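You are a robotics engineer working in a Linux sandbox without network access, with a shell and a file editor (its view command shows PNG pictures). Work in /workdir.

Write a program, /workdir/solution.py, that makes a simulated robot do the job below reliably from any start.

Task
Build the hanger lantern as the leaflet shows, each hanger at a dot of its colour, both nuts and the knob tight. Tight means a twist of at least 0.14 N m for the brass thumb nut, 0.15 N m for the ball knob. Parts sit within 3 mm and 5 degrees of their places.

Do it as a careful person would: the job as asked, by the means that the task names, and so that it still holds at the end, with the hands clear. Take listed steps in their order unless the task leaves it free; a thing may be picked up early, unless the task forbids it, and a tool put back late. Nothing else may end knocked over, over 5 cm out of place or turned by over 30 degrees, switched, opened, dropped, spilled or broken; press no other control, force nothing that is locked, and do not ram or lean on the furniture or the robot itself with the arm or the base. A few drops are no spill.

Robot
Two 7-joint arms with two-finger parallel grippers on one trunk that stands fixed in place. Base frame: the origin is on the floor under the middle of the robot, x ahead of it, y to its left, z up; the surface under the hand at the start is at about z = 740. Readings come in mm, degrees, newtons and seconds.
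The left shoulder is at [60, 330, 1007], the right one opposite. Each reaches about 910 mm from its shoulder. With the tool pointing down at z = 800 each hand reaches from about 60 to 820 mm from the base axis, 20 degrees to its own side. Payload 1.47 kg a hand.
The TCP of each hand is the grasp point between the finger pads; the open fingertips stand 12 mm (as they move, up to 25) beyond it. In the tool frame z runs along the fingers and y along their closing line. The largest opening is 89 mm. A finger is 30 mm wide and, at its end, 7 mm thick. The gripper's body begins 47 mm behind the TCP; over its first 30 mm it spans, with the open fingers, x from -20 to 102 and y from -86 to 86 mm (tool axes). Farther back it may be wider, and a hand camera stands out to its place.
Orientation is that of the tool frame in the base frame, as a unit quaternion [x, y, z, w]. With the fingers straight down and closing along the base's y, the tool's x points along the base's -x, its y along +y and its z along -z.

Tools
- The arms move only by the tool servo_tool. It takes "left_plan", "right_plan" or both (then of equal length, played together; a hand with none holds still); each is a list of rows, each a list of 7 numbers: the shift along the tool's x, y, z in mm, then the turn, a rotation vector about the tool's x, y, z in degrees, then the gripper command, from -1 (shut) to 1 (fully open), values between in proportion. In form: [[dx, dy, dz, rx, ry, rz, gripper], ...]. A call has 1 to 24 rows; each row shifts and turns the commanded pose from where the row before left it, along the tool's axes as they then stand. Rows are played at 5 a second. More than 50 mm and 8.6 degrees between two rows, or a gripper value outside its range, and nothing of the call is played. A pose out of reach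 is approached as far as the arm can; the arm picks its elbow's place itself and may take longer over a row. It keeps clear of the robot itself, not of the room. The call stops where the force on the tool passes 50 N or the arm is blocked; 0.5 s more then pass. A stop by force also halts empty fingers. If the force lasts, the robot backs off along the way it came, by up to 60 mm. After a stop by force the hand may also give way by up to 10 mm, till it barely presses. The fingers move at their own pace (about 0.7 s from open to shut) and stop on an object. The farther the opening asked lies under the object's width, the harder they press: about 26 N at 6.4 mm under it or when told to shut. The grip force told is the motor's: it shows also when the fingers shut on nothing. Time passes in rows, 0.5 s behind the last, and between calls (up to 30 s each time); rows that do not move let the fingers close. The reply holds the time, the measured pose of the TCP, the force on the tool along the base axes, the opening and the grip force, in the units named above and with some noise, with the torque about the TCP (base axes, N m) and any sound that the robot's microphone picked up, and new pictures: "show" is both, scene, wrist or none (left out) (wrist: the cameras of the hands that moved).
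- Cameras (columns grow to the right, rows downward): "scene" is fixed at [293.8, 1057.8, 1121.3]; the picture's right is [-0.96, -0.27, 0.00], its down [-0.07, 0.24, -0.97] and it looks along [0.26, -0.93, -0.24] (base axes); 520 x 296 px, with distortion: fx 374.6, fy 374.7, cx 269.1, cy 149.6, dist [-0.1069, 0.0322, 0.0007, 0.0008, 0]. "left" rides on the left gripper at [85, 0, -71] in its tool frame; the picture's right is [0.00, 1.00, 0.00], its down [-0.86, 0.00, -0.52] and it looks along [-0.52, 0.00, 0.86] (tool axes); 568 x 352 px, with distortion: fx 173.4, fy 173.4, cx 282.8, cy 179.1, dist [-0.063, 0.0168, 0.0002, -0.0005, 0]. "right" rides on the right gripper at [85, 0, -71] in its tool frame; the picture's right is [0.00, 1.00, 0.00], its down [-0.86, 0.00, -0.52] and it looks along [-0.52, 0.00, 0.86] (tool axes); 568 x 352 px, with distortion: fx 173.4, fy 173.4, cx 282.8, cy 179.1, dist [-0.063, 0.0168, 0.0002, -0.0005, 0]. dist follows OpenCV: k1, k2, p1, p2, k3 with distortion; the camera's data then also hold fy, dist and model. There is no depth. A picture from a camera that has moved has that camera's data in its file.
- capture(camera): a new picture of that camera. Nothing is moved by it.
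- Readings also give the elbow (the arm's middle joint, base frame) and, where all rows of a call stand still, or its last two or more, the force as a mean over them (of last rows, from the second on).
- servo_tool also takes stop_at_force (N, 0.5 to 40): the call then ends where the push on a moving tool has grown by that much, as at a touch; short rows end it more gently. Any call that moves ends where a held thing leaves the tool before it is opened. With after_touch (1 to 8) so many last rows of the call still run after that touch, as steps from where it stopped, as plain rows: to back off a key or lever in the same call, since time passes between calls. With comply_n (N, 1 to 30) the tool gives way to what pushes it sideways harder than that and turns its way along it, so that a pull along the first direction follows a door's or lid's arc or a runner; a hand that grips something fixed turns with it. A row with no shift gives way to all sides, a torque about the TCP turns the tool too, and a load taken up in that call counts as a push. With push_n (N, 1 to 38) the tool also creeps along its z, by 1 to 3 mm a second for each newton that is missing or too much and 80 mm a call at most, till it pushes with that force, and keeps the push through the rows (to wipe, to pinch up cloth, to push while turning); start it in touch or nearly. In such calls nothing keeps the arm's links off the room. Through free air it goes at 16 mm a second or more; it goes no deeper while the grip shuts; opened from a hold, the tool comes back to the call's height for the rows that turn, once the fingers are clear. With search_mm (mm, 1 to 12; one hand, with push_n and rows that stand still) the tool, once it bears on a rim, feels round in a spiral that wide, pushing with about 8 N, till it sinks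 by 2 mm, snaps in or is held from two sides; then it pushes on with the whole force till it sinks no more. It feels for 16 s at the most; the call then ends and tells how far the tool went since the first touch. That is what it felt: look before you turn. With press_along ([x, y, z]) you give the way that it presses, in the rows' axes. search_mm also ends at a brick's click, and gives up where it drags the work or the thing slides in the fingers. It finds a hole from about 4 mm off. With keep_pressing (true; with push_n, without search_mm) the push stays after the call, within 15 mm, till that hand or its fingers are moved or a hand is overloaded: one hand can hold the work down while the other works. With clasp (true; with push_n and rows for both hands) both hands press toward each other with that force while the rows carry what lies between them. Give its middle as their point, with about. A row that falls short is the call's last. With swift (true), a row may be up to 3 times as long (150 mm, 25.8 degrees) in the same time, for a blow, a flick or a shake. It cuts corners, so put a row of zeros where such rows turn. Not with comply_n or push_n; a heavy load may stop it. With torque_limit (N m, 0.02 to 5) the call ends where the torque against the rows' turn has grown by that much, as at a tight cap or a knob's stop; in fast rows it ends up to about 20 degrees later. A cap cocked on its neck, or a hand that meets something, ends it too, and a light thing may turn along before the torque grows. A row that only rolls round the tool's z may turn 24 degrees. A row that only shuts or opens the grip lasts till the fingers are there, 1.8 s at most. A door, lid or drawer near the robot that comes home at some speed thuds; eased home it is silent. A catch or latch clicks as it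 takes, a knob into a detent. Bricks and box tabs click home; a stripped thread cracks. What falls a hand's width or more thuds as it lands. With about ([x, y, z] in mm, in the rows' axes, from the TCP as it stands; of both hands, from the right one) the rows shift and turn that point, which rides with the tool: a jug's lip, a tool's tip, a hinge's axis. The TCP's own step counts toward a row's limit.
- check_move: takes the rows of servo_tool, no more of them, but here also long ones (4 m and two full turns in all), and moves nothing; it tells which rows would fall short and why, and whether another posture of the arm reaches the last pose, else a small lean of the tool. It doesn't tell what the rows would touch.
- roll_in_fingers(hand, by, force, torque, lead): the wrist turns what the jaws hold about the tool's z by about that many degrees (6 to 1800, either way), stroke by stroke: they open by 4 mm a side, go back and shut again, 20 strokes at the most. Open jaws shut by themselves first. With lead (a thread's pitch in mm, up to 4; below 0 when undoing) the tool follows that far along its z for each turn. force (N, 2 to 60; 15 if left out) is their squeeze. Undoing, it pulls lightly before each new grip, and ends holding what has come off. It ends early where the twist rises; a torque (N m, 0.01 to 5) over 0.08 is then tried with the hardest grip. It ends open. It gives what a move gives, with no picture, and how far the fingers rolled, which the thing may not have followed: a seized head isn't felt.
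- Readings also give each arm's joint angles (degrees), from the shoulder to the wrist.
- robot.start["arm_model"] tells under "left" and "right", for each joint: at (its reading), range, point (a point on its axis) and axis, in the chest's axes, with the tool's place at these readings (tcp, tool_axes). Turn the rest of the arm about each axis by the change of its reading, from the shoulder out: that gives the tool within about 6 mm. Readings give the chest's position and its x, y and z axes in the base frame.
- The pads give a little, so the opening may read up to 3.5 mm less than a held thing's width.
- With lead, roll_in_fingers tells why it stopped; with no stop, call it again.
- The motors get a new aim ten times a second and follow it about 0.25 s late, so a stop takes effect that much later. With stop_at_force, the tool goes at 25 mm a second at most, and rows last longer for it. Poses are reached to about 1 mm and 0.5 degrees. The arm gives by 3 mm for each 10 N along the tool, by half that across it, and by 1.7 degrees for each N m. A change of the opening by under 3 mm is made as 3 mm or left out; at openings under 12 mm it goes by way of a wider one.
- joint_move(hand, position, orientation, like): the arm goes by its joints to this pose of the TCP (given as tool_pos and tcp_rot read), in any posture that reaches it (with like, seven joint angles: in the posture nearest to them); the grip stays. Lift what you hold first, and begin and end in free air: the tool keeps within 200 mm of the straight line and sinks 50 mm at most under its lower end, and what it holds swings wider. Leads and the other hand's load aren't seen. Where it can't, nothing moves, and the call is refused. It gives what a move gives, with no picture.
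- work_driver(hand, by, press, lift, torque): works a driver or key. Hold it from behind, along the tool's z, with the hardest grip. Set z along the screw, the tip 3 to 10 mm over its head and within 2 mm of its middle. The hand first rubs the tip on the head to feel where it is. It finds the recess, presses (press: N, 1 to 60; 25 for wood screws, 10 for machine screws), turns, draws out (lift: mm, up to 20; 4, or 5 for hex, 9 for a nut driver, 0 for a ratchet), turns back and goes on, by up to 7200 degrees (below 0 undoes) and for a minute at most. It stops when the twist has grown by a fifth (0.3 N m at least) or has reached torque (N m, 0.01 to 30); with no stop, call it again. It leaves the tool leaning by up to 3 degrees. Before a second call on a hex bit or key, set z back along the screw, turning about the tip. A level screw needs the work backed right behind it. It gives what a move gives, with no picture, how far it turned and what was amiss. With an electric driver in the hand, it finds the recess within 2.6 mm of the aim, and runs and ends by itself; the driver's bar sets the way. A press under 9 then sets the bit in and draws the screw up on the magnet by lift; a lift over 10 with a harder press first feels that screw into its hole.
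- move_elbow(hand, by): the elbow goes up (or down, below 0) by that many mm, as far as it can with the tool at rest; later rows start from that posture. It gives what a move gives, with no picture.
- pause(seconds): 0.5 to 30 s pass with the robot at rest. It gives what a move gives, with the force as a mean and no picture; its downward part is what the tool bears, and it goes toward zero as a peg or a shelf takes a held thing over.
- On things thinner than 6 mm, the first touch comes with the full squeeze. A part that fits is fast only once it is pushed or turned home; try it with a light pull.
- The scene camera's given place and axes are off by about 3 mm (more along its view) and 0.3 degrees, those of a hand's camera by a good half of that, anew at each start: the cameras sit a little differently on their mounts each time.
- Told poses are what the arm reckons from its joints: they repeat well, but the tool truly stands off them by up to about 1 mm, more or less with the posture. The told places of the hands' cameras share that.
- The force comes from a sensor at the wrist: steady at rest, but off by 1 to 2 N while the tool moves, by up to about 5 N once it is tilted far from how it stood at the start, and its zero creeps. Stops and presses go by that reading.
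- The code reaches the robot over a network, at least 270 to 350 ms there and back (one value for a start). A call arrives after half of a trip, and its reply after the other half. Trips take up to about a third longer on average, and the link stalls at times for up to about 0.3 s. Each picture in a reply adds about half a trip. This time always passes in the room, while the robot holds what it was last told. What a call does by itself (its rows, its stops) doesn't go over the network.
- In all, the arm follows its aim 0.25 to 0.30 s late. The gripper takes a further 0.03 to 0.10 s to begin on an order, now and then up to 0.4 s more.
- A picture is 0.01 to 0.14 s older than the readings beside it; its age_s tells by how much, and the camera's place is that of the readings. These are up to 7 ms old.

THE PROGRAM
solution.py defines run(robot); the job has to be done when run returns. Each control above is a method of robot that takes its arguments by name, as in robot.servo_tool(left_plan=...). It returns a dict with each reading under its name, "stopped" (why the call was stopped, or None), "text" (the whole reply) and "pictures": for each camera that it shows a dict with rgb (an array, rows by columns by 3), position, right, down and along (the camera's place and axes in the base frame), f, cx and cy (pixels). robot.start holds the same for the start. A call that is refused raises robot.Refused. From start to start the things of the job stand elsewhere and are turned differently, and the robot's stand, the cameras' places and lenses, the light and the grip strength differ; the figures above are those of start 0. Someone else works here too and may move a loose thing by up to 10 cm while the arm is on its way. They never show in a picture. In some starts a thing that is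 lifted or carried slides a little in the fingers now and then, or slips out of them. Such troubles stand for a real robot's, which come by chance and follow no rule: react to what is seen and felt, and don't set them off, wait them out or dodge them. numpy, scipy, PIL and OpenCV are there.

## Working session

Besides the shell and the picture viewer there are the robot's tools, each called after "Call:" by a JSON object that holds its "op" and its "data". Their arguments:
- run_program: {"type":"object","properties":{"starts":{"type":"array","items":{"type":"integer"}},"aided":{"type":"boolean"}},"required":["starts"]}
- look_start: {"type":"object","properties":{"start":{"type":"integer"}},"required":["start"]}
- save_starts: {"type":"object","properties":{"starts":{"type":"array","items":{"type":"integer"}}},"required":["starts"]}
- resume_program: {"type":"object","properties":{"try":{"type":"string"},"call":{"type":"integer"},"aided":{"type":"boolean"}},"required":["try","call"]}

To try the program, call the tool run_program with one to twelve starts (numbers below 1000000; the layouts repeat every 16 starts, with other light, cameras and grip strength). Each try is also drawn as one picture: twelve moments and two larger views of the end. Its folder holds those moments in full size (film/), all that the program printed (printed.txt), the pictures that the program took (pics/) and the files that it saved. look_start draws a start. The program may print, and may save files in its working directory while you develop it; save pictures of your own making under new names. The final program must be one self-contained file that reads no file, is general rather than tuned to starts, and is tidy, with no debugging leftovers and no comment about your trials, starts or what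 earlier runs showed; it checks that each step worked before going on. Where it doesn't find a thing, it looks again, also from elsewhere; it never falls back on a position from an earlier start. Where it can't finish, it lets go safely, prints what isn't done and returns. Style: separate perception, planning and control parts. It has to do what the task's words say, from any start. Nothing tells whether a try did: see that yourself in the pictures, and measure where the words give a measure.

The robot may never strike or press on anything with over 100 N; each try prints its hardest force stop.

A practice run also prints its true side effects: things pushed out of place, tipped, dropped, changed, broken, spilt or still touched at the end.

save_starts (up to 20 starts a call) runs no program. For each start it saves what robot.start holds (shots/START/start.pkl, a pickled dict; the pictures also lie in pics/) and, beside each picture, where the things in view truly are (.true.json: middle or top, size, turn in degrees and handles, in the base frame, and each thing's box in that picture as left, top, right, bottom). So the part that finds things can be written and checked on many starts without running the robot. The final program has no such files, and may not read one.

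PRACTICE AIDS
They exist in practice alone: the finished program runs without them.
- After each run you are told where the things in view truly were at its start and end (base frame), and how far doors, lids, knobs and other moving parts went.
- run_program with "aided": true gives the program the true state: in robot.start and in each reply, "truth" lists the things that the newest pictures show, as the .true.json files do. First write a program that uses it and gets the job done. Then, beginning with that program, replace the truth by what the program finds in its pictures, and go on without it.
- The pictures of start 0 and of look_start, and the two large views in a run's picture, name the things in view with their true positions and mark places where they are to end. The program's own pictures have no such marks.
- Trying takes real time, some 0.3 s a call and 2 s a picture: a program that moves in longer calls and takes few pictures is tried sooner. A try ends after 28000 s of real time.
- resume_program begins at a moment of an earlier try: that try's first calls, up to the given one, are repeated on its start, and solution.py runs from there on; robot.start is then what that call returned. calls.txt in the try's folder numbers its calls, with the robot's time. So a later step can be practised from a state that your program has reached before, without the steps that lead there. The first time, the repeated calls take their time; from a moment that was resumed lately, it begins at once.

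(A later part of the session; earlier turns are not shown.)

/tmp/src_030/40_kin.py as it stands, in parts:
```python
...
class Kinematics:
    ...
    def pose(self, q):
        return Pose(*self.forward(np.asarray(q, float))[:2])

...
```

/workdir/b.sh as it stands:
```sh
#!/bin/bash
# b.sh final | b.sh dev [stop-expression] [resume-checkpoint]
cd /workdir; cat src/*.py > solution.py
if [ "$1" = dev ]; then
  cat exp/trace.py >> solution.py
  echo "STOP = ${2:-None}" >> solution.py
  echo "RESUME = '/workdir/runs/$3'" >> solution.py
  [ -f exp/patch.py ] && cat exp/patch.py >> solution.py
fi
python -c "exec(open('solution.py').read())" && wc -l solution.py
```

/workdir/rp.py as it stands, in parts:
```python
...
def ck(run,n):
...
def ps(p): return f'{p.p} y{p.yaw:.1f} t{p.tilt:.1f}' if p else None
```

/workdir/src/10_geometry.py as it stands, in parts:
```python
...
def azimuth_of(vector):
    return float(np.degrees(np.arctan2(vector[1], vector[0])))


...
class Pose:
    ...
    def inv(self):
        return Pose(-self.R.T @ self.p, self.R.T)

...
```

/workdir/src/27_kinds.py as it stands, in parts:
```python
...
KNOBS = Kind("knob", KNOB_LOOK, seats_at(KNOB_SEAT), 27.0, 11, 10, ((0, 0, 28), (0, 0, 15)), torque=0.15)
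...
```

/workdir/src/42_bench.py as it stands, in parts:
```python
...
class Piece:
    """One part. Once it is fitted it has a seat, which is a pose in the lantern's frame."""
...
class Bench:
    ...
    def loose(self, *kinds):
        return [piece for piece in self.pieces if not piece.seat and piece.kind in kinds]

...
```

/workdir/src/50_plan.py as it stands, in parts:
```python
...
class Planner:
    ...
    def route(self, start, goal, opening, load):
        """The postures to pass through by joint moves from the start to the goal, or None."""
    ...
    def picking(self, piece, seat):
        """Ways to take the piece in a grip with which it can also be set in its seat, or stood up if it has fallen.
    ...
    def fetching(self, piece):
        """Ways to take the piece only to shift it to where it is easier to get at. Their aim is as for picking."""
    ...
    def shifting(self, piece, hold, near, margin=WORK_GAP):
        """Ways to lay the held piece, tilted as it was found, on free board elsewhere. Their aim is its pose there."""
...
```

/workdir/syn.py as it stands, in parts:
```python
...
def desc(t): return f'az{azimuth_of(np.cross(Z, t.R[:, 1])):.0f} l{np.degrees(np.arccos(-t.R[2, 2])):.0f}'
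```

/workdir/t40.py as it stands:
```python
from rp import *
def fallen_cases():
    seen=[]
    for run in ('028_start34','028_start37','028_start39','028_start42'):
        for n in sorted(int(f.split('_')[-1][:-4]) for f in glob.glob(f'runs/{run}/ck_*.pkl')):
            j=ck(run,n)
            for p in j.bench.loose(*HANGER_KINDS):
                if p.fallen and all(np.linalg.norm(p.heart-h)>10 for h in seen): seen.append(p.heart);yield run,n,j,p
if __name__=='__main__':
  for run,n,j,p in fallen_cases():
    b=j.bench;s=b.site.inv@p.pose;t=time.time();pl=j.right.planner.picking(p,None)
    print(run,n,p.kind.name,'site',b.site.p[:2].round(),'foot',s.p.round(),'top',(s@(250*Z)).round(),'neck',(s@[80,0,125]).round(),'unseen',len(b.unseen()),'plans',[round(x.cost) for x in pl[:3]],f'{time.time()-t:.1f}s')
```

```bash
cd /workdir && cat src/42_bench.py && cat src/27_kinds.py && cat t50.py
```

```text
@dataclass(eq=False)
class Piece:
    """One part. Once it is fitted it has a seat, which is a pose in the lantern's frame."""

    kind: Kind
    pose: Pose
    sure: bool = False                    # whether its pose is known well enough to reach for it
    stray: bool = False                   # whether it has been lost, and so may rest in any way
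    fallen: bool = False                  # whether it has to be stood up before it can be fitted
    seat: Pose = None
    tight: bool = False

    @property
    def solids(self):
        return [solid.at(self.pose) for solid in self.kind.shape.solids]

    @property
    def heart(self):
        return self.pose @ (HANGER_SPINE if self.kind in HANGER_KINDS else self.kind.look.spots).mean(0)

    @property
    def look(self):
        return FALLEN_LOOKS.get(self.kind.look, self.kind.look) if self.fallen else self.kind.look

    @property
    def standing(self):
        return self.pose.tilt < 45 and not self.fallen

    @property
    def upside_down(self):
        return self.pose.tilt > 112

    def grips(self, tilt, shallow):
        """Pairs of its pose, with either end up if it doesn't stand, and the tool's pose in that frame."""
        kind = self.kind
        if self.standing:
            return [(self.pose, kind.grip(side, tilt, ahead)) for side in kind.sides for ahead in kind.aheads]
        grips = []
        for end in [self.pose] + [kind.reversed(self.pose)] * bool(kind.reversible):
            end, frames, depth = self._hanger_frames(end) if kind in HANGER_KINDS else self._round_frames(end)
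            for axes, side, way in product(frames, (0, 180), (1, -1)):
                under = Pose(end @ (kind.waist * Z) - (kind.floor + depth - shallow) * axes[:, 2], axes)
                grip = end.inv @ under @ kind.grip(side, way * tilt)
                if kind in HANGER_KINDS:
                    corners = grip @ [(x, 0, fingertip(kind.width)) for x in (-PAD, PAD)]
                    grip += max(kind.floor - 1.5 - corners[:, 2].min(), 0) * Z
                grips.append((end, grip))
        return grips

    def fitting_grips(self, tilt, shallow):
        """Those of the grips that come from its top end, and so serve to set it upright."""
        return [(end, grip) for end, grip in self.grips(tilt, shallow) if grip.R[2, 2] < 0.01 or self.upside_down]

    def rough_grips(self, tilt):
        """The tool's poses in any grip that serves to shift it. A hanger is taken across a limb."""
        if self.kind not in HANGER_KINDS:
            return [end @ grip for end, grip in self.grips(tilt, 0)]
        limbs = [(point, way) for point, way in carried(HANGER_LIMBS, self.pose) if abs(way[2]) < 0.7]
        leans = [(point, lean(azimuth_of(way) + side, sense * tilt))
                 for (point, way), side, sense in product(limbs, (0, 180), (1, -1) if tilt else (1,))]
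        return [Pose(point - 2.6 * Z + (PAD * np.sign(axes[2, 0]) * axes[:, 0]) - fingertip(8) * axes[:, 2], axes)
                for point, axes in leans]

    def _round_frames(self, end):
        """The pose, axes with y along the closing line, and how far under its waist the fingertips go."""
        height = (end @ (self.kind.waist * Z))[2] - lowest(self.kind.shape.solids, end)
        yaws = range(0, 180, 15) if end.tilt > 170 else [azimuth_of(end.R[:, 2])]
        return end, [rot(Z, yaw) for yaw in yaws], min(height - 2, 0.35 * self.kind.width)

    def _hanger_frames(self, end):
        """The same for a hanger. One that lies nearly flat is taken level, and rights itself between the pads."""
        roll = np.degrees(np.arctan(end.R[2, 0] / (end.R[2, 1] + 1e-9)))
        if abs(roll) < 20 and end.tilt > 45:
            end = end @ upright(0 * Z, -roll)
        across_edges = [end.R @ rot(X, way) @ rot(Z, 90) for way in (90, -90)]
        across_faces = [end.R @ rot(Y, way) for way in (90, -90)]
        return end, [axes for axes in across_edges + across_faces if axes[2, 2] > -0.3], 2.8


class Bench:
    """What is known of where things are."""

    def __init__(self, site):
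        self.site = self.lantern = site
        self.play = upright(0 * Z)
        self.pieces, self.slots, self.parked, self.dots = [], [], {}, {}
        self.base_seen, self.in_hand = False, []
        self.snags, self.setbacks = [], 0

    def loose(self, *kinds):
        return [piece for piece in self.pieces if not piece.seat and piece.kind in kinds]

    def fitted(self, *kinds):
        return [piece for piece in self.pieces if piece.seat and piece.kind in kinds]

    def lacking(self, kind):
        return kind.count - sum(piece.kind is kind for piece in self.pieces + self.in_hand)

    def astray(self, kind):
        return self.lacking(kind) or any(piece.stray and not piece.sure for piece in self.loose(kind))

    def unseen(self):
        """Where things may stand that are not known yet, or no longer."""
        if not self.base_seen:
            return [WHOLE_AREA]
        return [area for area, kinds in ((PARTS_AREA, (CANDLES, SLEEVES)), (RACKS_AREA, HANGER_KINDS))
                if any(map(self.astray, kinds))]

    def floors(self):
        """The solids on whose level tops a part may come to rest."""
        roofs = [piece.kind.shape.bulk[0].at(piece.pose) for piece in self.fitted(DISCS, LIDS)]
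        return [TABLE.at(self.site), BOARD.at(self.site), BASE.bulk[0].at(self.lantern), *roofs[-1:]]

    def under(self, point):
        """Where something that falls from the point lands."""
        tops = [floor.top for floor in self.floors() if floor.overhang(point) < 0 and floor.top < point[2] + 5]
        return flat(point) + max(tops, default=self.site.p[2]) * Z

    def on_table(self, point):
        return TABLE.at(self.site).overhang(point) < 0

    def bears(self, point):
        """Whether the point is on a floor's top, and not well inside the next higher one."""
        near = [(floor.top - point[2], floor.overhang(point)) for floor in self.floors()]
        return (any(abs(rise) < 1 and out < 0 for rise, out in near)
                and not any(1 < rise < 40 and out < -8 for rise, out in near))

    def shunned(self, piece):
        """Whether it has twice come to nothing to go for something at this place."""
        return piece.kind.small and sum(np.linalg.norm(piece.heart - snag) < 12 for snag in self.snags) > 1

    def lose(self, piece):
        """Notes that the piece is no longer where it was, but perhaps somewhere under that place."""
        piece.pose = upright(self.under(piece.pose.p), piece.pose.yaw)
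        piece.seat, piece.sure, piece.stray = None, False, True

    def stray(self, kind, pose):
        """A piece for a part that was lost and is seen at this pose."""
        pose = kind.reversed(pose) if kind.reversible and pose.tilt > 90 else pose
        fallen = not self.racked(pose) if kind in HANGER_KINDS else pose.tilt > 45 and kind is not BEADS
        return Piece(kind, pose, stray=True, fallen=fallen)

    def racked(self, hanger):
        """Whether a hanger at this pose stands as the racks hold it."""
        local = self.site.inv @ hanger
        return (local.tilt < 6 and abs(local.yaw) < 8 and abs(local.p[2] - HANGER_SEAT) < 5
                and RACKS_AREA.overhang(local.p) < 0)

    def add(self, piece):
        """Takes in a piece that has been found. A hanger in a rack shows where a slot is."""
        self.pieces.append(piece)
        if piece.kind in HANGER_KINDS and not piece.fallen:
            offsets = [np.linalg.norm(slot.p - piece.pose.p) for slot in self.slots]
            if min(offsets, default=np.inf) > 5:
                self.slots = [slot for slot, offset in zip(self.slots, offsets) if offset > 25] + [piece.pose]

    def free_slots(self):
        feet = [piece.pose.p for piece in self.loose(*HANGER_KINDS) if not piece.fallen]
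        return [slot for slot in self.slots if all(np.linalg.norm(foot - slot.p) > 20 for foot in feet)]

    def place_of(self, kind, seat):
        """Where a seat is. What rides on the disc or leans in its slots shares the disc's play."""
        low, high, slot = self.lantern @ seat, self.lantern @ self.play @ seat, DISC_SEAT * Z
        if kind in HANGER_KINDS:
            return low.turned(rot(np.cross(Z, high @ slot - low @ slot) / DISC_SEAT, np.degrees(1)), low.p)
        return high if kind in (DISCS, LIDS, KNOBS) else low

    def free_seats(self, kind):
        taken = [piece.seat.p for piece in self.fitted(kind)]
        seats = [seat for seat in kind.seats if not any(np.allclose(seat.p, place) for place in taken)]
        return [seat for seat in seats if kind not in HANGER_KINDS or self.dots[seat] == kind.look.paint]

    def set_lantern(self, lantern, play):
        self.lantern, self.play = lantern, play
        for piece in self.pieces:
            if piece.seat:
                piece.pose = self.place_of(piece.kind, piece.seat)

    def built(self, but=()):
        fitted = [solid for piece in self.pieces if piece.seat and piece not in but for solid in piece.solids]
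        return fitted + [solid.at(self.lantern) for solid in BASE.solids if BASE not in but]

    def around(self, but=()):
        loose = [solid for piece in self.pieces if not piece.seat and piece not in but for solid in piece.solids]
        racks = [RACK.at(slot) for slot in self.slots if RACK not in but]
        return loose + racks + [solid.at(self.site) for solid in JIG + RAILS]

    def things(self, but=()):
        return self.built(but) + self.around(but)

    def obstacles(self, arm, but=()):
        """All that is in an arm's way, with the other arm where it rests."""
        room = [solid.at(self.site) for solid in (TABLE, BOARD, LEAFLET, SHELVES, *self.unseen())]
        return self.things(but) + room + sum((body for other, body in self.parked.items() if other is not arm), [])


@dataclass(frozen=True, eq=False)
class Look:
    """How a kind of part is told in pictures."""

    shape: Shape
    paint: str
    spots: np.ndarray                     # points of the part that show its paint
    lies: tuple = (upright(0 * Z),)       # the ways it may rest on a level top
    sketch: Shape = None                  # an outline that all these have in common, on the first one's level
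    doubt: tuple = (3, 3, 3, 0.01, 0.01, 0.01)
    key: Shape = None                     # edges that tell its turn where the outline doesn't
    brass: tuple = ()                     # points of a brass fitting on it
    least: float = 0.3                    # the likeness from which on it counts as seen


def lying(azimuth, height, middle, tilt=90):
    """A part on its side, with the point that far along its axis at the height."""
    axes = rot(Z, azimuth) @ rot(Y, tilt)
    return Pose(height * Z - axes @ (middle * Z), axes)


def toppled(look, height, step, tilts=(90,), **changes):
    """The look of a round part that may also rest at these tilts, with its middle at this height."""
    middle = look.shape.middle[2]
    lies = (*look.lies, *[lying(azimuth, height, middle, tilt) for tilt in tilts for azimuth in range(0, 360, step)])
    spots = ring(0.6 * height, middle)[:, 0]
    return replace(look, **{"spots": spots, "lies": lies, "doubt": (3, 3, 3, 0.01, 0.01, 3), **changes})


SLOPES = (np.eye(3), *[rot(heading(azimuth), 11) for azimuth in range(0, 360, 60)])
BASE_LOOK = Look(BASE, "wood", ring(45, BASE_TOP)[:, 0], tuple(upright(0 * Z, yaw) for yaw in range(0, 180, 5)),
                 Shape((ring(89, BASE_TOP), ring(30.1, BASE_TOP))), (3, 3, 3, 0.01, 0.01, 3))
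CANDLE_LOOK = Look(CANDLE, "cream", ring(14, 94)[:, 0])
SLEEVE_LOOK = Look(SLEEVE, "pale", ring(27, 130)[:, 0])
BEAD_LOOK = Look(BEAD, "wood", ring(6, 12)[:, 0],
                 tuple(pose + level * Z for level in (0, TABLE_LEVEL)
                       for pose in (upright(0 * Z), *[lying(azimuth, 10.5, 8) for azimuth in range(0, 180, 20)])),
                 Shape(balls=((10.5, 5, (-20, 20)),)))
NUT_LOOK = Look(NUT, "brass", ring(6.5, 11)[:, 0])
DISC_LOOK = Look(DISC, "wood", ring(35, DISC_TOP)[:, 0],
                 tuple(Pose(7 * Z, slope @ rot(Z, yaw)) for yaw in (0, 11, 22, 34) for slope in SLOPES),
                 Shape((ring(75, DISC_TOP, step=9), ring(12, HUB_TOP), ring(12, DISC_TOP)), DISC.posts),
                 (3, 3, 5, 5, 5, 6), DISC_HOLES)
LID_LOOK = Look(LID, "pale", ring(45, 14)[:, 0], doubt=(3, 3, 3, 2, 2, 0.01))
KNOB_LOOK = Look(KNOB, "teal", ring(6, 24)[:, 0])
HANGER_LOOKS = [Look(HANGER, paint, lines((0, 0, 250), (0, 0, 222), (40, 0, 160), step=12)[:, 0],
                     (upright(HANGER_SEAT * Z),), doubt=(3, 3, 0.6, 1.2, 1.2, 3)) for paint in ("yellow", "teal")]
FALLEN_LOOKS = {
    CANDLE_LOOK: toppled(CANDLE_LOOK, 22.3, 12), SLEEVE_LOOK: toppled(SLEEVE_LOOK, 29.1, 12),
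    NUT_LOOK: toppled(replace(NUT_LOOK, lies=(upright(0 * Z), lying(0, 6, 6, 180))), 9.9, 24, least=0.13),
    KNOB_LOOK: toppled(KNOB_LOOK, 13.7, 30, (72, 96, 120, 144, 168), sketch=Shape(balls=((13.7, 15, (-20, 40)),)),
                       doubt=(3, 3, 3, 3, 3, 3), brass=np.concatenate([ring(5.5, 0), ring(7.4, 3)])[:, 0]),
    LID_LOOK: replace(LID_LOOK, lies=tuple(Pose(7 * Z, slope) for slope in SLOPES), doubt=(3, 3, 5, 5, 5, 0.01))}

OPEN_BY, LIFT, PAD = 15.0, 38.0, 15.65
SPANNER_GAP, SPANNER_TRAIL, SPANNER_SLACK = 74.0, 33.0, 12.0
ALL_ROUND = tuple(range(0, 360, 15))


@dataclass(frozen=True, eq=False)
class Kind:
    """How a kind of part is taken and set in its seat."""

    name: str
    look: Look
    seats: tuple                          # in the lantern's frame
    width: float                          # what the fingers read on it
    floor: float                          # how low on it the fingertips go
    entry: float                          # how far over its seat it meets what guides it in
    stops: tuple                          # where to look on the way in: behind, to the right of and over the seat
    leans: tuple = (0, 5, 10, 16, 24, 35)         # how far the fingers may lean from upright to take it
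    low_leans: tuple = (55, 35, 48, 62, 40, 28)   # the same when it lies on its side
    sides: tuple = ALL_ROUND              # the azimuths at which it can be gripped
    turns: tuple = ALL_ROUND              # the turns with which it fits its seat
    aheads: tuple = (8,)                  # how far past its axis leaning fingers may go
    clear: float = 45.0                   # how far back along the fingers the hand is clear of it
    release: float = 6.0                  # how much the fingers open to let it go
    shy: float = 0.0                      # how far the hand moves to its right meanwhile
    covers: bool = False                  # whether it hides the lantern from the camera once it is over its seat
    reversible: float = 0.0               # its height, if either end may be up
    slimmest: float = 0.0                 # the least that the fingers read on it, if that differs from grip to grip
    torque: float = 0.0                   # what makes it tight, if it has a thread

    @property
    def shape(self):
        return self.look.shape

    @property
    def count(self):
        return 4 if self.shape is HANGER else len(self.seats)

    @property
    def small(self):
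        return max(solid.half.max() for solid in self.shape.solids) < 20

    @property
    def viewed_from(self):
        """How far off a camera sees it best."""
        return 170 if self.small else 360 if self.shape is HANGER else 230

    @property
    def waist(self):
        """Where along its axis it is taken when it doesn't stand."""
        return self.floor + 6

    @property
    def rest(self):
        """How far over its seat it comes to rest when it is set down."""
        return self.entry - THREAD_LEAD_IN if self.torque else 0.0

    @property
    def seated(self):
        """The height over its seat under which it has gone in."""
        return self.rest + 1.2 if self.torque else 3.3

    def load(self, hold):
        return [solid.at(hold) for solid in self.shape.solids]

    def reversed(self, pose):
        return pose @ Pose(self.reversible * Z, rot(X, 180))

    def grip(self, azimuth, tilt, ahead=8):
        """The tool's pose in the part's frame."""
        axes = lean(azimuth, tilt)
        tip = np.clip(0.4 * tilt, -8, ahead) * heading(azimuth) + (self.floor + PAD * abs(axes[2, 0])) * Z
        return Pose(tip - fingertip(self.width) * axes[:, 2], axes)


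def seats_at(height, places=(0,)):
    return tuple(upright([0, y, height]) for y in places)


SOCKETS = tuple(upright(HANGER_RADIUS * heading(station) + HANGER_SEAT * Z, station) for station in STATIONS)
CANDLES = Kind("candle", CANDLE_LOOK, seats_at(CANDLE_SEAT), 44.7, 45, 12, ((80, 0, 26), (0, 0, 18)),
               leans=(45, 55, 38), aheads=(-1,), clear=65, release=5)
SLEEVES = Kind("sleeve", SLEEVE_LOOK, seats_at(SLEEVE_SEAT), 57.7, 96, 6, ((80, 0, 120), (0, 0, 120), (0, 0, 13)),
               leans=(78, 70, 85), aheads=(2,), clear=65, release=4, reversible=135)
BEADS = Kind("bead", BEAD_LOOK, seats_at(POST_TOP, POST_PLACES), 20.6, 2, 36, ((0, 0, 54), (0, 0, 41)),
             low_leans=(0, 5, 10, 16, 24, 35, 48), reversible=16)
DISCS = Kind("disc", DISC_LOOK, seats_at(DISC_SEAT), 24.1, 11, 20, ((100, 0, 36), (0, 0, 25)), turns=(0, 180),
             clear=65, covers=True)
NUTS = Kind("nut", NUT_LOOK, seats_at(DISC_SEAT + DISC_TOP, POST_PLACES), 19.9, 2, 11.4, ((0, 0, 30), (0, 0, 16)),
            torque=0.14)
YELLOWS, TEALS = (
    Kind(f"{look.paint} hanger", look, SOCKETS, 15.9, 229.6, 24, ((0, 60, LIFT), (0, 22, 31), (0, 0, 30)),
         leans=(20, 26, 14, 32), low_leans=(58, 45, 70, 33, 22, 11, 0), sides=(90,), turns=(0,), aheads=(7, -3),
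         clear=40, release=4.5, shy=2, reversible=HANGER_LENGTH, slimmest=7.0) for look in HANGER_LOOKS)
LIDS = Kind("lid", LID_LOOK, seats_at(LID_SEAT), 31.9, 17, 32, ((105, 0, 56), (0, 0, 51), (0, 0, 47)), covers=True)
KNOBS = Kind("knob", KNOB_LOOK, seats_at(KNOB_SEAT), 27.0, 11, 10, ((0, 0, 28), (0, 0, 15)), torque=0.15)

LOOSE_KINDS, HANGER_KINDS = (SLEEVES, CANDLES, LIDS, DISCS, KNOBS, NUTS, BEADS), (YELLOWS, TEALS)
LEAFLET_ORDER = (CANDLES, SLEEVES, BEADS, DISCS, NUTS, YELLOWS, TEALS, LIDS, KNOBS)
from rp import *
from syn import desc
import time
for n in (622,626,702):
    j=ck('031_start59',n);p=j.bench.loose(KNOBS)[0];t=time.time()
    for h in j.hands:
        r=h.planner.fetching(p);print(n,ps(p.pose),h.side,[(desc(k.way[1]),round(k.cost),h.route(k) is not None) for k in r[:4]],f'{time.time()-t:.1f}s')
        for k in r[:1]:
            hold=k.aim[1].inv;print(len(h.planner.standing(p,hold,k.q)));b=h.planner.shifting(p,hold,k.q)[0];print('  bed',ps(b.aim),desc(b.way[1]),b.cost,h.planner.route(h.planner.end_of(k),b.q,27,KNOBS.load(hold)) is not None)
            p2=Piece(KNOBS,b.aim,fallen=True);j.bench.pieces.remove(p);j.bench.pieces.append(p2);print('  then',[(desc(k.way[1]),round(k.cost)) for k in h.planner.picking(p2,None)[:2]]);j.bench.pieces.remove(p2);j.bench.pieces.append(p)
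```

```bash
cd /workdir && cat src/60_hand.py && cat exp/trace.py && ls exp
```

```text
# ======================================================================================================
# Control
# ======================================================================================================

class Hand:
    """Moves one arm and its fingers. Its aim is the commanded pose, its pose the measured one.

    Its hold is the held part's pose in the tool frame as last seen; the known hold is what each new look starts from.
    """

    ROWS, ROW_TURN, ROW_ROLL = 24, 8.4, 24.0
    STOP_WORDS = ("row's line", "the torque grew")

    def __init__(self, robot, side, bench):
        self.robot, self.side = robot, side
        self.planner = Planner(Kinematics(robot.start, side), bench)
        self.lens, self.partner, self.piece = Lens(), None, None
        self.hold = self.known_hold = self.gripped = None
        self._read(robot.start)
        self.aim, self.opening = self.pose, self.gap
        self.planner.stay(Plan([self.pose], q=self.q, opening=self.gap))

    def _read(self, reply):
        place, facing, self.q, self.force, self.torque = (
            np.array(reply[f"{self.side}_{name}"], float)
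            for name in ("tool_pos", "tcp_rot", "joint angles", "force", "torque"))
        self.pose, self.gap = Pose(place, Rotation.from_quat(facing).as_matrix()), reply[f"{self.side}_finger_gap"]

    def _check_grip(self):
        if self.piece and self.gap < self.gripped - 4:
            piece, self.piece = self.piece, None
            piece.pose = self.pose @ self.hold
            raise Slipped(f"the {piece.kind.name} slipped out of the fingers")

    @property
    def posture(self):
        return self.planner.arm.inverse(self.pose.p, self.pose.R, self.q)[0]

    @property
    def load(self):
        return self.piece.kind.load(self.hold) if self.piece else []

    def look(self):
        view = View(self.robot.capture(camera=self.side)["pictures"][self.side], self.lens, MOUNT, self.gap)
        if np.linalg.norm(view.tool.p - self.aim.p) > 1.6:
            self.aim = view.tool
        return view

    def play(self, steps, **manner):
        """Passes through pairs of a pose and an opening. Tells whether a stop that the manner asks for ended it."""
        for start in range(0, len(steps), self.ROWS):
            aims, rows = [self.aim], []
            for pose, self.opening in steps[start:start + self.ROWS]:
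                step = aims[-1].inv @ pose
                shift, turn = step.p.round(1), rotvec(step.R).round(1)
                aims.append(aims[-1] @ Pose(shift, rot(turn, 1)))
                rows.append([*shift.tolist(), *turn.tolist(), float(2 * self.opening / FULLY_OPEN - 1)])
            try:
                reply = self.robot.servo_tool(**{f"{self.side}_plan": rows}, **manner)
            except self.robot.Refused as refusal:
                raise Trouble(f"a move of the {self.side} arm was refused ({refusal})") from refusal
            self._read(reply)
            touched, stalled = (bool(reply["stopped"]) and words in reply["text"] for words in self.STOP_WORDS)
            astray = reply["stopped"] or "out of reach" in reply["text"]
            self.aim = nearest_on(aims, self.pose) if touched else self.pose if astray else aims[-1]
            self._check_grip()
            if touched or stalled:
                return True
            if reply["stopped"]:
                raise Trouble(f"the {self.side} arm did not get through ({reply['stopped']})")
            if astray:
                raise OutOfReach(f"the {self.side} arm does not reach far enough")
        return False

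    def go(self, *poses, pace=30.0, **manner):
        """Moves in straight lines, at so many mm a row."""
        steps = []
        for start, goal in zip((self.aim, *poses), poses):
            count = steps_between(start, goal, pace, self.ROW_TURN)
            steps += [(start.toward(goal, (i + 1) / count), self.opening) for i in range(count)]
        return self.play(steps, **manner)

    def creep(self, goal, slack=0.0):
        """Moves slowly, and backs off if it touches anything before it is within the slack of the goal."""
        start = self.aim
        if self.go(goal, pace=5, stop_at_force=5):
            if np.linalg.norm(self.pose.p - goal.p) > slack:
                self.go(start, pace=10)
                raise Trouble(f"the {self.side} hand touched something on its way")
            self.go(self.aim + Z)

    def leave(self, *poses):
        """Moves away from the work, as far as the arm reaches."""
        with suppress(OutOfReach):
            self.go(*poses, pace=10)

    def feel(self, pose):
        """Moves toward the pose till it touches lightly."""
        return self.go(pose, pace=2, stop_at_force=3)

    def fingers(self, opening):
        if opening != self.opening:
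            self.play([(self.aim, opening)])

    def shape_fingers(self, opening):
        """Sets the opening of the empty fingers, and makes sure that they stay empty."""
        self.fingers(opening)
        if self.gap > opening + 3:
            self.fingers(min(self.gap + OPEN_BY, FULLY_OPEN))
            self.leave(backed(self.aim, 30))
            raise Trouble(f"something was between the fingers of the {self.side} hand")

    def bear_down(self, force):
        """Finds what is just under the fingertips, and keeps pressing on it till the hand is moved."""
        if not self.feel(self.aim - 14 * Z):
            raise Trouble(f"the {self.side} hand finds nothing to hold down")
        down = (-self.aim.R[2]).tolist()
        self.play([(self.aim, self.opening)] * 8, push_n=force, keep_pressing=True, press_along=down)
        self.aim = self.pose

    def route(self, plan):
        """The postures on the way to a plan's first pose, or None if there is no free way."""
        if np.linalg.norm(plan.way[0].p - self.pose.p) < 8 and np.abs(plan.q - self.posture).max() < 25:
            return []
        return self.planner.route(self.posture, plan.q, self.gap if self.piece else plan.opening, self.load)

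    def travel(self, plan):
        """Goes to a plan's first pose by joint moves, clear of what is on the bench."""
        route = self.route(plan)
        if route is None:
            raise Trouble(f"there is no free way for the {self.side} arm")
        if not self.piece:
            self.shape_fingers(plan.opening)
        for q in route:
            self._swing(q)
        if not route:
            self.go(plan.way[0])

    def park(self):
        home = self.planner.home
        if np.linalg.norm(self.pose.p - home.way[0].p) > 5:
            self.travel(home)
        self.planner.stay(home)

    def alone(self):
        """This hand, once the other one is out of its way."""
        self.partner.park()
        return self

    def _swing(self, q, halvings=2):
        goal = self.planner.arm.pose(q)
        try:
            reply = self.robot.joint_move(hand=self.side, position=goal.p.tolist(), like=q.tolist(),
                                          orientation=Rotation.from_matrix(goal.R).as_quat().tolist())
        except self.robot.Refused as refusal:
            if not halvings:
                raise Trouble(f"the {self.side} arm cannot get there ({refusal})") from refusal
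            self._swing((self.q + q) / 2, halvings - 1)
            return self._swing(q, halvings - 1)
        self._read(reply)
        self.aim = self.pose if reply["stopped"] else goal
        self._check_grip()
        if reply["stopped"]:
            raise Trouble(f"the {self.side} arm did not get through ({reply['stopped']})")

    def screw(self, angle, about, **manner):
        """Turns what the fingers hold clockwise about an upright axis, following the thread."""
        return self.play([(pose, 0.0) for pose in self._arc(angle, about, PITCH)], **manner)

    def stroke(self, start, about, opening, angle, **manner):
        """Takes a new grip at the start and screws on by the angle. Tells whether a torque limit ended it."""
        turned = (start.yaw - self.aim.yaw + 60) % 360 - 60
        self.play([(pose, opening) for pose in (self.aim, *self._arc(-turned, about, 0.0), start)] + [(start, 0.0)])
        stalled = self.screw(angle, about, **manner)
        if stalled:
            self.fingers(opening)
            self.aim = self.pose
        return stalled

    def _arc(self, angle, about, lead):
        rolling = self.aim.R[2, 2] < -0.9999
        parts = np.linspace(0, angle, 1 + int(np.ceil(abs(angle) / (self.ROW_ROLL if rolling else self.ROW_TURN))))[1:]
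        if rolling:
            return [self.aim @ upright(lead * part / 360 * Z, part) for part in parts]
        return [self.aim.turned(rot(Z, -part), about) - lead * part / 360 * Z for part in parts]


def feasible(offers):
    """From pairs of a hand and its plans, each hand with each of its best plans that it has a free way to."""
    return ((hand, plan) for hand, plans in offers for plan in plans[:4] if hand.route(plan) is not None)


def first_plan(offers):
    for hand, plan in feasible(offers):
        return hand, plan
    raise Trouble("no arm reaches there clear of other things")


# ---------------------------------------------------------------- dev wrapper
import sys, pickle, time, traceback, os
np.set_printoptions(precision=1, suppress=True, linewidth=220)
G = globals()
def names():
    d = {id(v): k for k, v in G.items() if isinstance(v, (type, Kind, Look, Shape, Solid)) and not k.startswith('_')}
    d.update({id(s): ('SOCKETS', i) for i, s in enumerate(SOCKETS)})
    return d
class Proxy:
    def __init__(s, robot): s.r, s.n, s.t, s.start, s.Refused, s.truth, s.last = robot, 0, 0, robot.start, robot.Refused, [], None
    def __getattr__(s, k):
        def f(**kw):
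            try: r = getattr(s.r, k)(**kw)
            except s.Refused as e:
                print('  REFUSED', k, str(e)[:300]); raise
            s.n += 1; s.t = r.get('t', s.t); s.truth = r.get('truth', s.truth)
            if k != 'capture':
                s.last = r
                ex = [l for l in r['text'].split('\n') if not l.startswith(('t:', 'left_', 'right_', 'chest', 'left joints', 'right joints')) and "row's line" not in l and not l.startswith('truth')]
                if ex: print('  TEXT', s.n, *[e[:220] for e in ex])
            return r
        return f
class Pk(pickle.Pickler):
    def persistent_id(s, o): return 'ROBOT' if isinstance(o, Proxy) else s.nm.get(id(o))
class Un(pickle.Unpickler):
    def persistent_load(s, k): return RB if k == 'ROBOT' else G[k[0]][k[1]] if isinstance(k, tuple) else G[k]
def save(job, name):
    with open(name, 'wb') as f:
        p = Pk(f); p.nm = names(); p.dump((RB.n, job))
def ps(p): return f'{p.p} y{p.yaw:.1f} t{p.tilt:.1f}' if p else None
def at(): return f'#{RB.n} {RB.t:.0f}s'
def tell(*nm, near=None):
    for t in RB.truth:
        if any(n in t['name'] for n in nm) and (near is None or np.linalg.norm(np.array(t['centre'][:2]) - near[:2]) < 60):
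            print('       truth', t['name'], t['centre'], t['yaw'], t['tilt'], t['foot_top_z'])
def hook(owner, name, after=None, before=None):
    f = G[name] if owner is None else getattr(owner, name)
    def g(*a, **k):
        b = before(*a, **k) if before else None
        t = time.process_time(); r = f(*a, **k)
        if after: after(r, b, time.process_time() - t, *a, **k)
        return r
    if owner is None: G[name] = g
    else: setattr(owner, name, g)
def hs(h): return f'{h.side[0]} p{h.pose.p} e{h.pose.p - h.aim.p} F{h.force} Tz{h.torque[2]:.2f} gap{h.gap}'
hook(Hand, '_swing', lambda r, b, t, h, q, *a: print('  ', at(), 'jm', hs(h), 'q', h.q.round().astype(int).tolist()))
hook(Hand, 'play', lambda r, b, t, h, st, **k: print('  ', at(), f'{"TOUCH" if r else "play"}{len(st)}', hs(h)))
hook(Hand, 'look', lambda r, b, t, h: print('  ', at(), 'look', h.side, 'off', r.tool.p - b.p), lambda h: h.aim)
def d_hold(r, b, t, view, kind, hold, others):
    r, slid = r
    if slid: print('     SLID')
    print('     hold', r.p, 'd', (r.p - hold.p).round(1), 'rot', rotvec(r.R @ hold.R.T), f'sup {support([view], kind.shape, view.tool @ r, others):.2f} world', ps(view.tool @ r))
    tell(kind.name, near=(view.tool @ r).p)
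hook(None, 'track_hold', d_hold)
def d_lant(r, b, t, views, bench, held=(), turns=(0,)):
    print('     lantern', ps(r[0]), 'top', r[0] @ (240 * Z), 'play', r[1].p[:2], f'{r[1].yaw:.1f} sup {support(views, BASE, r[0], bench.things([BASE]) + list(held)):.2f}',
          *[f'{support(views, p.kind.shape, r[0] @ r[1] @ p.seat, bench.things([p]) + list(held)):.2f}' for p in bench.fitted(DISCS, LIDS)])
    if len(turns) > 1: tell('base')
hook(None, 'track_lantern', d_lant)
hook(None, 'dot_paints', lambda r, *a: print('  DOTS', r[:2]))
hook(None, 'calibrate', lambda r, b, t, *a: print('  CAL', r[0].seat.p, rotvec(r[0].seat.R).round(2).tolist(), ps(r[1])))
hook(None, 'search', lambda r, b, t, views, look, middle, span, count=1, others=(), allowed=None: print('  SEARCH', look.paint, len(look.lies), len(views), middle, span, f'{t:.1f}s', *[f'\n      {s:.2f} {ps(p)}' for s, p in r]))
hook(None, 'search_fallen_hanger', lambda r, b, t, views, *a: print('  FALLEN', len(views), f'{t:.1f}s', *[f'{s:.2f} {ps(p)} mid {p @ [37.5, 0, 125]}' for s, p in r]))
hook(Scout, 'inspect', before=lambda s, p, *a: print(' -', at(), 'inspect', p.kind.name, ps(p.pose), p.stray), after=lambda r, b, t, s, p, *a: p.stray and tell(p.kind.name))
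def d_meas(r, b, t, s, views, piece, *a):
    if not views: return print("     measure: no views")
    print('     measure', piece.kind.name, ps(r), 'd', r and r.p - piece.pose.p, f'like {likeness(views, piece.kind.look, r or piece.pose, s.bench.things([piece])):.2f}'); tell(piece.kind.name, near=piece.pose.p)
hook(Scout, 'measure', d_meas)
def desc(t): return f'az{azimuth_of(np.cross(Z, t.R[:, 1])):.0f} l{np.degrees(np.arctan2(t.R[2, 0], -t.R[2, 2])):.0f}'
hook(None, 'first_plan', lambda r, b, t, o: print('  PLAN', r[0].side, desc(r[1].way[1]), f'c{r[1].cost:.0f}', r[1].q.round().astype(int).tolist(), f'{t:.1f}s'))
hook(Job, 'sink', lambda r, b, t, *a: print(f'     HEIGHT {r:.1f}'))
hook(Hand, 'stroke', lambda r, b, t, h, st, *a, **k: print(f'     stroke {r} {wrap(st.yaw - h.pose.yaw):.0f} Tz{h.torque[2]:.2f} grip', RB.last[h.side + '_finger_force']))
hook(Job, 'team_for', lambda r, b, t, *a: print('  TEAM', r[0].side, desc(r[1].way[1]), r[1].aim[1], f'c{r[1].cost:.0f} hold', desc(r[3].way[1]), f'c{r[3].cost:.0f} {t:.1f}s'))
for nm in ('add', 'tighten', 'turn_lantern', 'take', 'bring', 'lower', 'confirm', 'put_back', 'resettle'):
    hook(Job, nm, before=lambda j, *a, nm=nm: print('==' if nm in ('add', 'tighten') else ' -', at(), nm, *[x.name if isinstance(x, Kind) else x.kind.name if isinstance(x, Piece) else round(x) for x in a if isinstance(x, (Kind, Piece, float))]))
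hook(Job, 'give_up', before=lambda j: print(traceback.format_exc()))
real_run, real_advance, real_survey, real_init = run, Job.advance, Job.survey, Job.__init__
def advance(job):
    save(job, f'ck_{RB.n}.pkl')
    if STOP and STOP(job): raise KeyboardInterrupt
    return real_advance(job)
Job.advance = advance
def run(robot):
    global RB
    RB = Proxy(robot); out = sys.stdout; sys.stdout = open('log.txt', 'w', buffering=1); t0 = time.time()
    if RESUME.endswith('pkl'):
        print('START KEYS', list(robot.start)[:4], robot.start.get('t'))
        n, old = Un(open(RESUME, 'rb')).load(); RB.n = n
        def init(job, robot):
            job.surveyed = True; job.__dict__.update(old.__dict__)
            if 'unseen' in job.bench.__dict__: del job.bench.unseen; job.bench.base_seen=True; job.bench.in_hand=[]
            if 'racks' in job.bench.__dict__:
                job.bench.slots=[r.pose@RACK.pose.inv for r in job.bench.racks];job.scout.hands=job.hands;job.left.partner,job.right.partner=job.right,job.left
                for p in job.bench.loose(*HANGER_KINDS): p.sure=True
            job.bench.__dict__.setdefault("snags", []); job.bench.setbacks = 0
            for h in job.hands:
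                h.planner.chance = np.random.default_rng(0)
                if f'{h.side}_tool_pos' in robot.start: h._read(robot.start)
                if not isinstance(h.planner.home, Plan): h.planner = Planner(h.planner.arm, job.bench)
        Job.__init__ = init
    try: real_run(RB)
    except KeyboardInterrupt: print('dev stop')
    except Exception: print(traceback.format_exc())
    print('END', at(), f'real {time.time() - t0:.0f}')
    sys.stdout = out
    print(*[l[:200] for l in open('log.txt').read().split('\n') if l[:1] not in ' =' or l.startswith('  File')][-8:], sep='\n')
ctl.py
drops.py
e1.py
e2.py
e3.py
e4.py
e5.py
e6.py
e7.py
probe_patch.py
trace.py
```

```bash
cd /workdir && ./b.sh dev None && cat > t51.py <<'E'
from rp import *
from syn import desc
import time
for n in (622,626,702):
    j=ck('031_start59',n);p=j.bench.loose(KNOBS)[0];t=time.time()
    print(n,ps(j.bench.site.inv@p.pose), 'axis az',azimuth_of(p.pose.R[:,2]))
    for h in j.hands:
        r=h.planner.fetching(p);print(' ',h.side,[(desc(k.way[1]),round(k.cost),h.route(k) is not None) for k in r[:4]],f'{time.time()-t:.1f}s')
        for k in r[:1]:
            if n!=622: continue
            hold=k.aim[1].inv
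            for b in h.planner.shifting(p,hold,k.q)[:14]:
                p2=Piece(KNOBS,b.aim,fallen=True);j.bench.pieces.remove(p);j.bench.pieces.append(p2)
                print('   bed',(j.bench.site.inv@p2.heart).round(),round(azimuth_of(b.aim.R[:,2])),round(b.cost),'then',[[(desc(k.way[1]),round(k.cost)) for k in hh.planner.picking(p2,None)[:1]] for hh in j.hands]);j.bench.pieces.remove(p2);j.bench.pieces.append(p)
E
python t51.py
```

```text
2409 solution.py
622 [ 17.9  142.92  11.14] y-108.5 t80.7 axis az -105.23895348006532
  left [('az-105 l60', 25, True)] 1.0s
   bed [ 20. 260.  13.] -90 5 then [[('az90 l28', 36)], []]
   bed [-30. 165.  13.] -90 6 then [[], []]
   bed [-100.  220.   13.] -90 6 then [[], []]
   bed [-130.  120.   13.] -90 7 then [[], []]
   bed [ 20. 260.  13.] -45 8 then [[], []]
   bed [ 70. 170.  13.] -90 8 then [[], []]
   bed [ 70. 170.  13.] -45 8 then [[], []]
   bed [-30. 165.  13.] -45 10 then [[], []]
   bed [-100.  220.   13.] -45 11 then [[], []]
   bed [-130.  120.   13.] -45 14 then [[], []]
   bed [-100.  220.   13.] 45 17 then [[('az45 l35', 18)], []]
   bed [-145.   -0.   13.] 45 17 then [[], []]
   bed [-145.   -0.   13.] -45 18 then [[], []]
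   bed [ 20. 260.  13.] 0 19 then [[], []]
  right [] 14.5s
626 [ 18.   141.98   7.24] y-114.3 t67.0 axis az -107.83425352000395
  left [] 0.6s
  right [] 0.9s
702 [ 16.94 142.35   8.35] y-105.7 t73.4 axis az -103.04872688625335
  left [('az-103 l60', 21, True)] 1.0s
  right [] 1.3s
```

```bash
cd /workdir && cat syn.py rp.py && cat t44.py && nproc && free -g
```

```text
"synthetic benches: job,loose=synth(layout); fill(job,kind) fits all of a kind"
from rp import *
NAMES={'candle':CANDLES,'sleeve':SLEEVES,'bead':BEADS,'disc':DISCS,'nut':NUTS,'lid':LIDS,'knob':KNOBS}
KNOB_AT={}
def synth(s):
    j=ck('029_start39',27);b=j.bench;bx,by=base(s);b.site=b.lantern=upright([bx,by,749.3]);b.play=upright(0*Z);b.pieces=[];b.slots=[];seen=set()
    for x in (-151.5,-11.5):
        for k in range(4):
            p=upright(b.site@[x,-224-55*k,4]);b.slots.append(p);b.pieces.append(Piece(HANGER_KINDS[k%2],p,sure=True))
    for t in truth(s):
        for n,kind in NAMES.items():
            if n in t['name'] and all(p.kind is not kind or np.linalg.norm(p.pose.p[:2]-t['centre'][:2])>15 for p in b.pieces):
                p=upright([*t['centre'][:2],t['foot_top_z'][0]],0)
                if kind is BEADS and t['tilt']>45: p=lying(t['yaw']+90,10.5,8)+V(*t['centre'][:2],740.3)
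                if kind is DISCS: p=upright([*t['centre'][:2],757.3],t['yaw']+90)
                b.pieces.append(Piece(kind,p,sure=True))
    if not b.loose(KNOBS):
        n=[p.pose.p for p in b.loose(NUTS)];b.pieces.append(Piece(KNOBS,upright(b.site@[32,200,0]),sure=True))
    for h in j.hands: h.planner.stay(h.planner.home);h.q=h.planner.home.q;h.pose=h.aim=h.planner.home.way[0]
    return j
def put(j,piece,seat=None):
    b=j.bench;piece.seat=seat or b.free_seats(piece.kind)[0];piece.pose=b.place_of(piece.kind,piece.seat);piece.tight=bool(piece.kind.torque)
def fill(j,*kinds):
    for k in kinds:
        for p in j.bench.loose(k): put(j,p)
def nearest(j,kind): return min(j.bench.loose(kind),key=lambda p:np.linalg.norm(p.pose.p-j.bench.site.p))
def at_hangers(s,done):
    j=synth(s);fill(j,CANDLES,SLEEVES,BEADS,DISCS,NUTS)
    for i in range(done): put(j,nearest(j,HANGER_KINDS[i//4]))
    return j
def desc(t): return f'az{azimuth_of(np.cross(Z, t.R[:, 1])):.0f} l{np.degrees(np.arccos(-t.R[2, 2])):.0f}'
"replay helpers: ck(run,n) -> job; looks(run) -> {call: pic}"
from dev import *
import pickle,re
G=globals()
class Un(pickle.Unpickler):
    def find_class(s,m,n): return G[n] if n in G and m not in('numpy','builtins') and not m.startswith('numpy') else super().find_class(m,n)
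    def persistent_load(s,k): return None if k=='ROBOT' else G[k[0]][k[1]] if isinstance(k,tuple) else G[k]
def ck(run,n):
    j=Un(open(f'/workdir/runs/{run}/ck_{n}.pkl','rb')).load()[1]
    if 'unseen' in j.bench.__dict__: del j.bench.unseen; j.bench.base_seen=True; j.bench.in_hand=[]
    if 'racks' in j.bench.__dict__:
        j.bench.slots=[r.pose@RACK.pose.inv for r in j.bench.racks];j.scout.hands=j.hands;j.left.partner,j.right.partner=j.right,j.left
        for p in j.bench.loose(*HANGER_KINDS): p.sure=True
    j.bench.__dict__.setdefault("snags",[]);j.bench.setbacks=0
    for h in j.hands: h.planner.chance=np.random.default_rng(0)
    return j
def looks(run):
    c=[int(m) for m in re.findall(r'#(\d+) \d+s look ',open(f'/workdir/runs/{run}/log.txt').read())]
    f=sorted(glob.glob(f'/workdir/runs/{run}/pics/*.png'),key=lambda x:int(x.split('/')[-1].split('_')[0]))
    f=[x for x in f if not x.split('/')[-1].startswith('000')]
    return dict(zip(c,f[len(f)-len(c):]))
def ps(p): return f'{p.p} y{p.yaw:.1f} t{p.tilt:.1f}' if p else None
from syn import *
from t40 import fallen_cases
def solve(j,p,depth=0):
    b=j.bench;hs=j.scout.by_nearness(p.heart)
    for h in j.hands: h.q=h.planner.home.q;h.pose=h.aim=h.planner.home.way[0];h.piece=None;h.planner.stay(h.planner.home)
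    try: h,pl=first_plan(chain(((h,h.planner.picking(p,None)) for h in hs),((h,h.planner.fetching(p)) for h in hs)))
    except Trouble: return 'NOPICK'
    fr,g=pl.aim;P=h.planner;h.q=P.end_of(pl);h.pose=h.aim=pl.way[-1];h.piece=p;h.hold=g.inv;h.gap=12;b.pieces.remove(p);b.in_hand=[p]
    s=f'{h.side[0]} {desc(pl.way[1])} c{pl.cost:.0f} '
    try: _,p2=first_plan((h,w(p,h.hold,h.posture,m)) for w in (P.standing,P.shifting) for m in (1.2,-3))
    except Trouble: return s+'NOWAY'
    finally: b.pieces.append(p);b.in_hand=[]
    if p2.aim.tilt<45: return s+f'rack {desc(p2.way[1])} OK'
    p.pose=p2.aim;return s+f'shift {(b.site.inv@p.heart)[:2].round()} '+(solve(j,p,1) if not depth else 'AGAIN')
if __name__=='__main__':
  if len(sys.argv)<2:
    for run,n,j,p in fallen_cases():
        p.sure=True;t=time.time();print(run,n,solve(j,p),f'{time.time()-t:.0f}s')
  else:
    rng=np.random.default_rng(int(sys.argv[1]));k=0
    while k<int(sys.argv[2]):
        s=rng.choice(STARTS);done=rng.integers(8);j=at_hangers(s,done);b=j.bench;p=nearest(j,HANGER_KINDS[done//4]);p.fallen=p.stray=True
        from_=b.site.inv@p.pose.p+[rng.uniform(0,70),rng.uniform(0,60),0];az=rng.normal(0,50);c=from_+rng.uniform(130,260)*heading(az)
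        R=rot(Z,az+rng.normal(0,25))@rot(Y,90*rng.choice([-1,1]))@rot(Z,90*rng.choice([-1,1]));c=b.under(b.site@[c[0],c[1],0]);p.pose=Pose(c+4.8*Z-R@[25,0,125],R)
        pts=np.concatenate([q.skin(8) for q in p.solids])
        if min(q.distance(pts).min() for q in b.things([p])+b.floors())<-.5 or not b.on_table(c): continue
        k+=1;t=time.time();print(s,done,(b.site.inv@c)[:2].round(),round(azimuth_of(R[:,2])),solve(j,p),f'{time.time()-t:.0f}s',flush=True)
2
               total        used        free      shared  buff/cache   available
Mem:               3           0           3           0           0           3
Swap:              0           0           0
```

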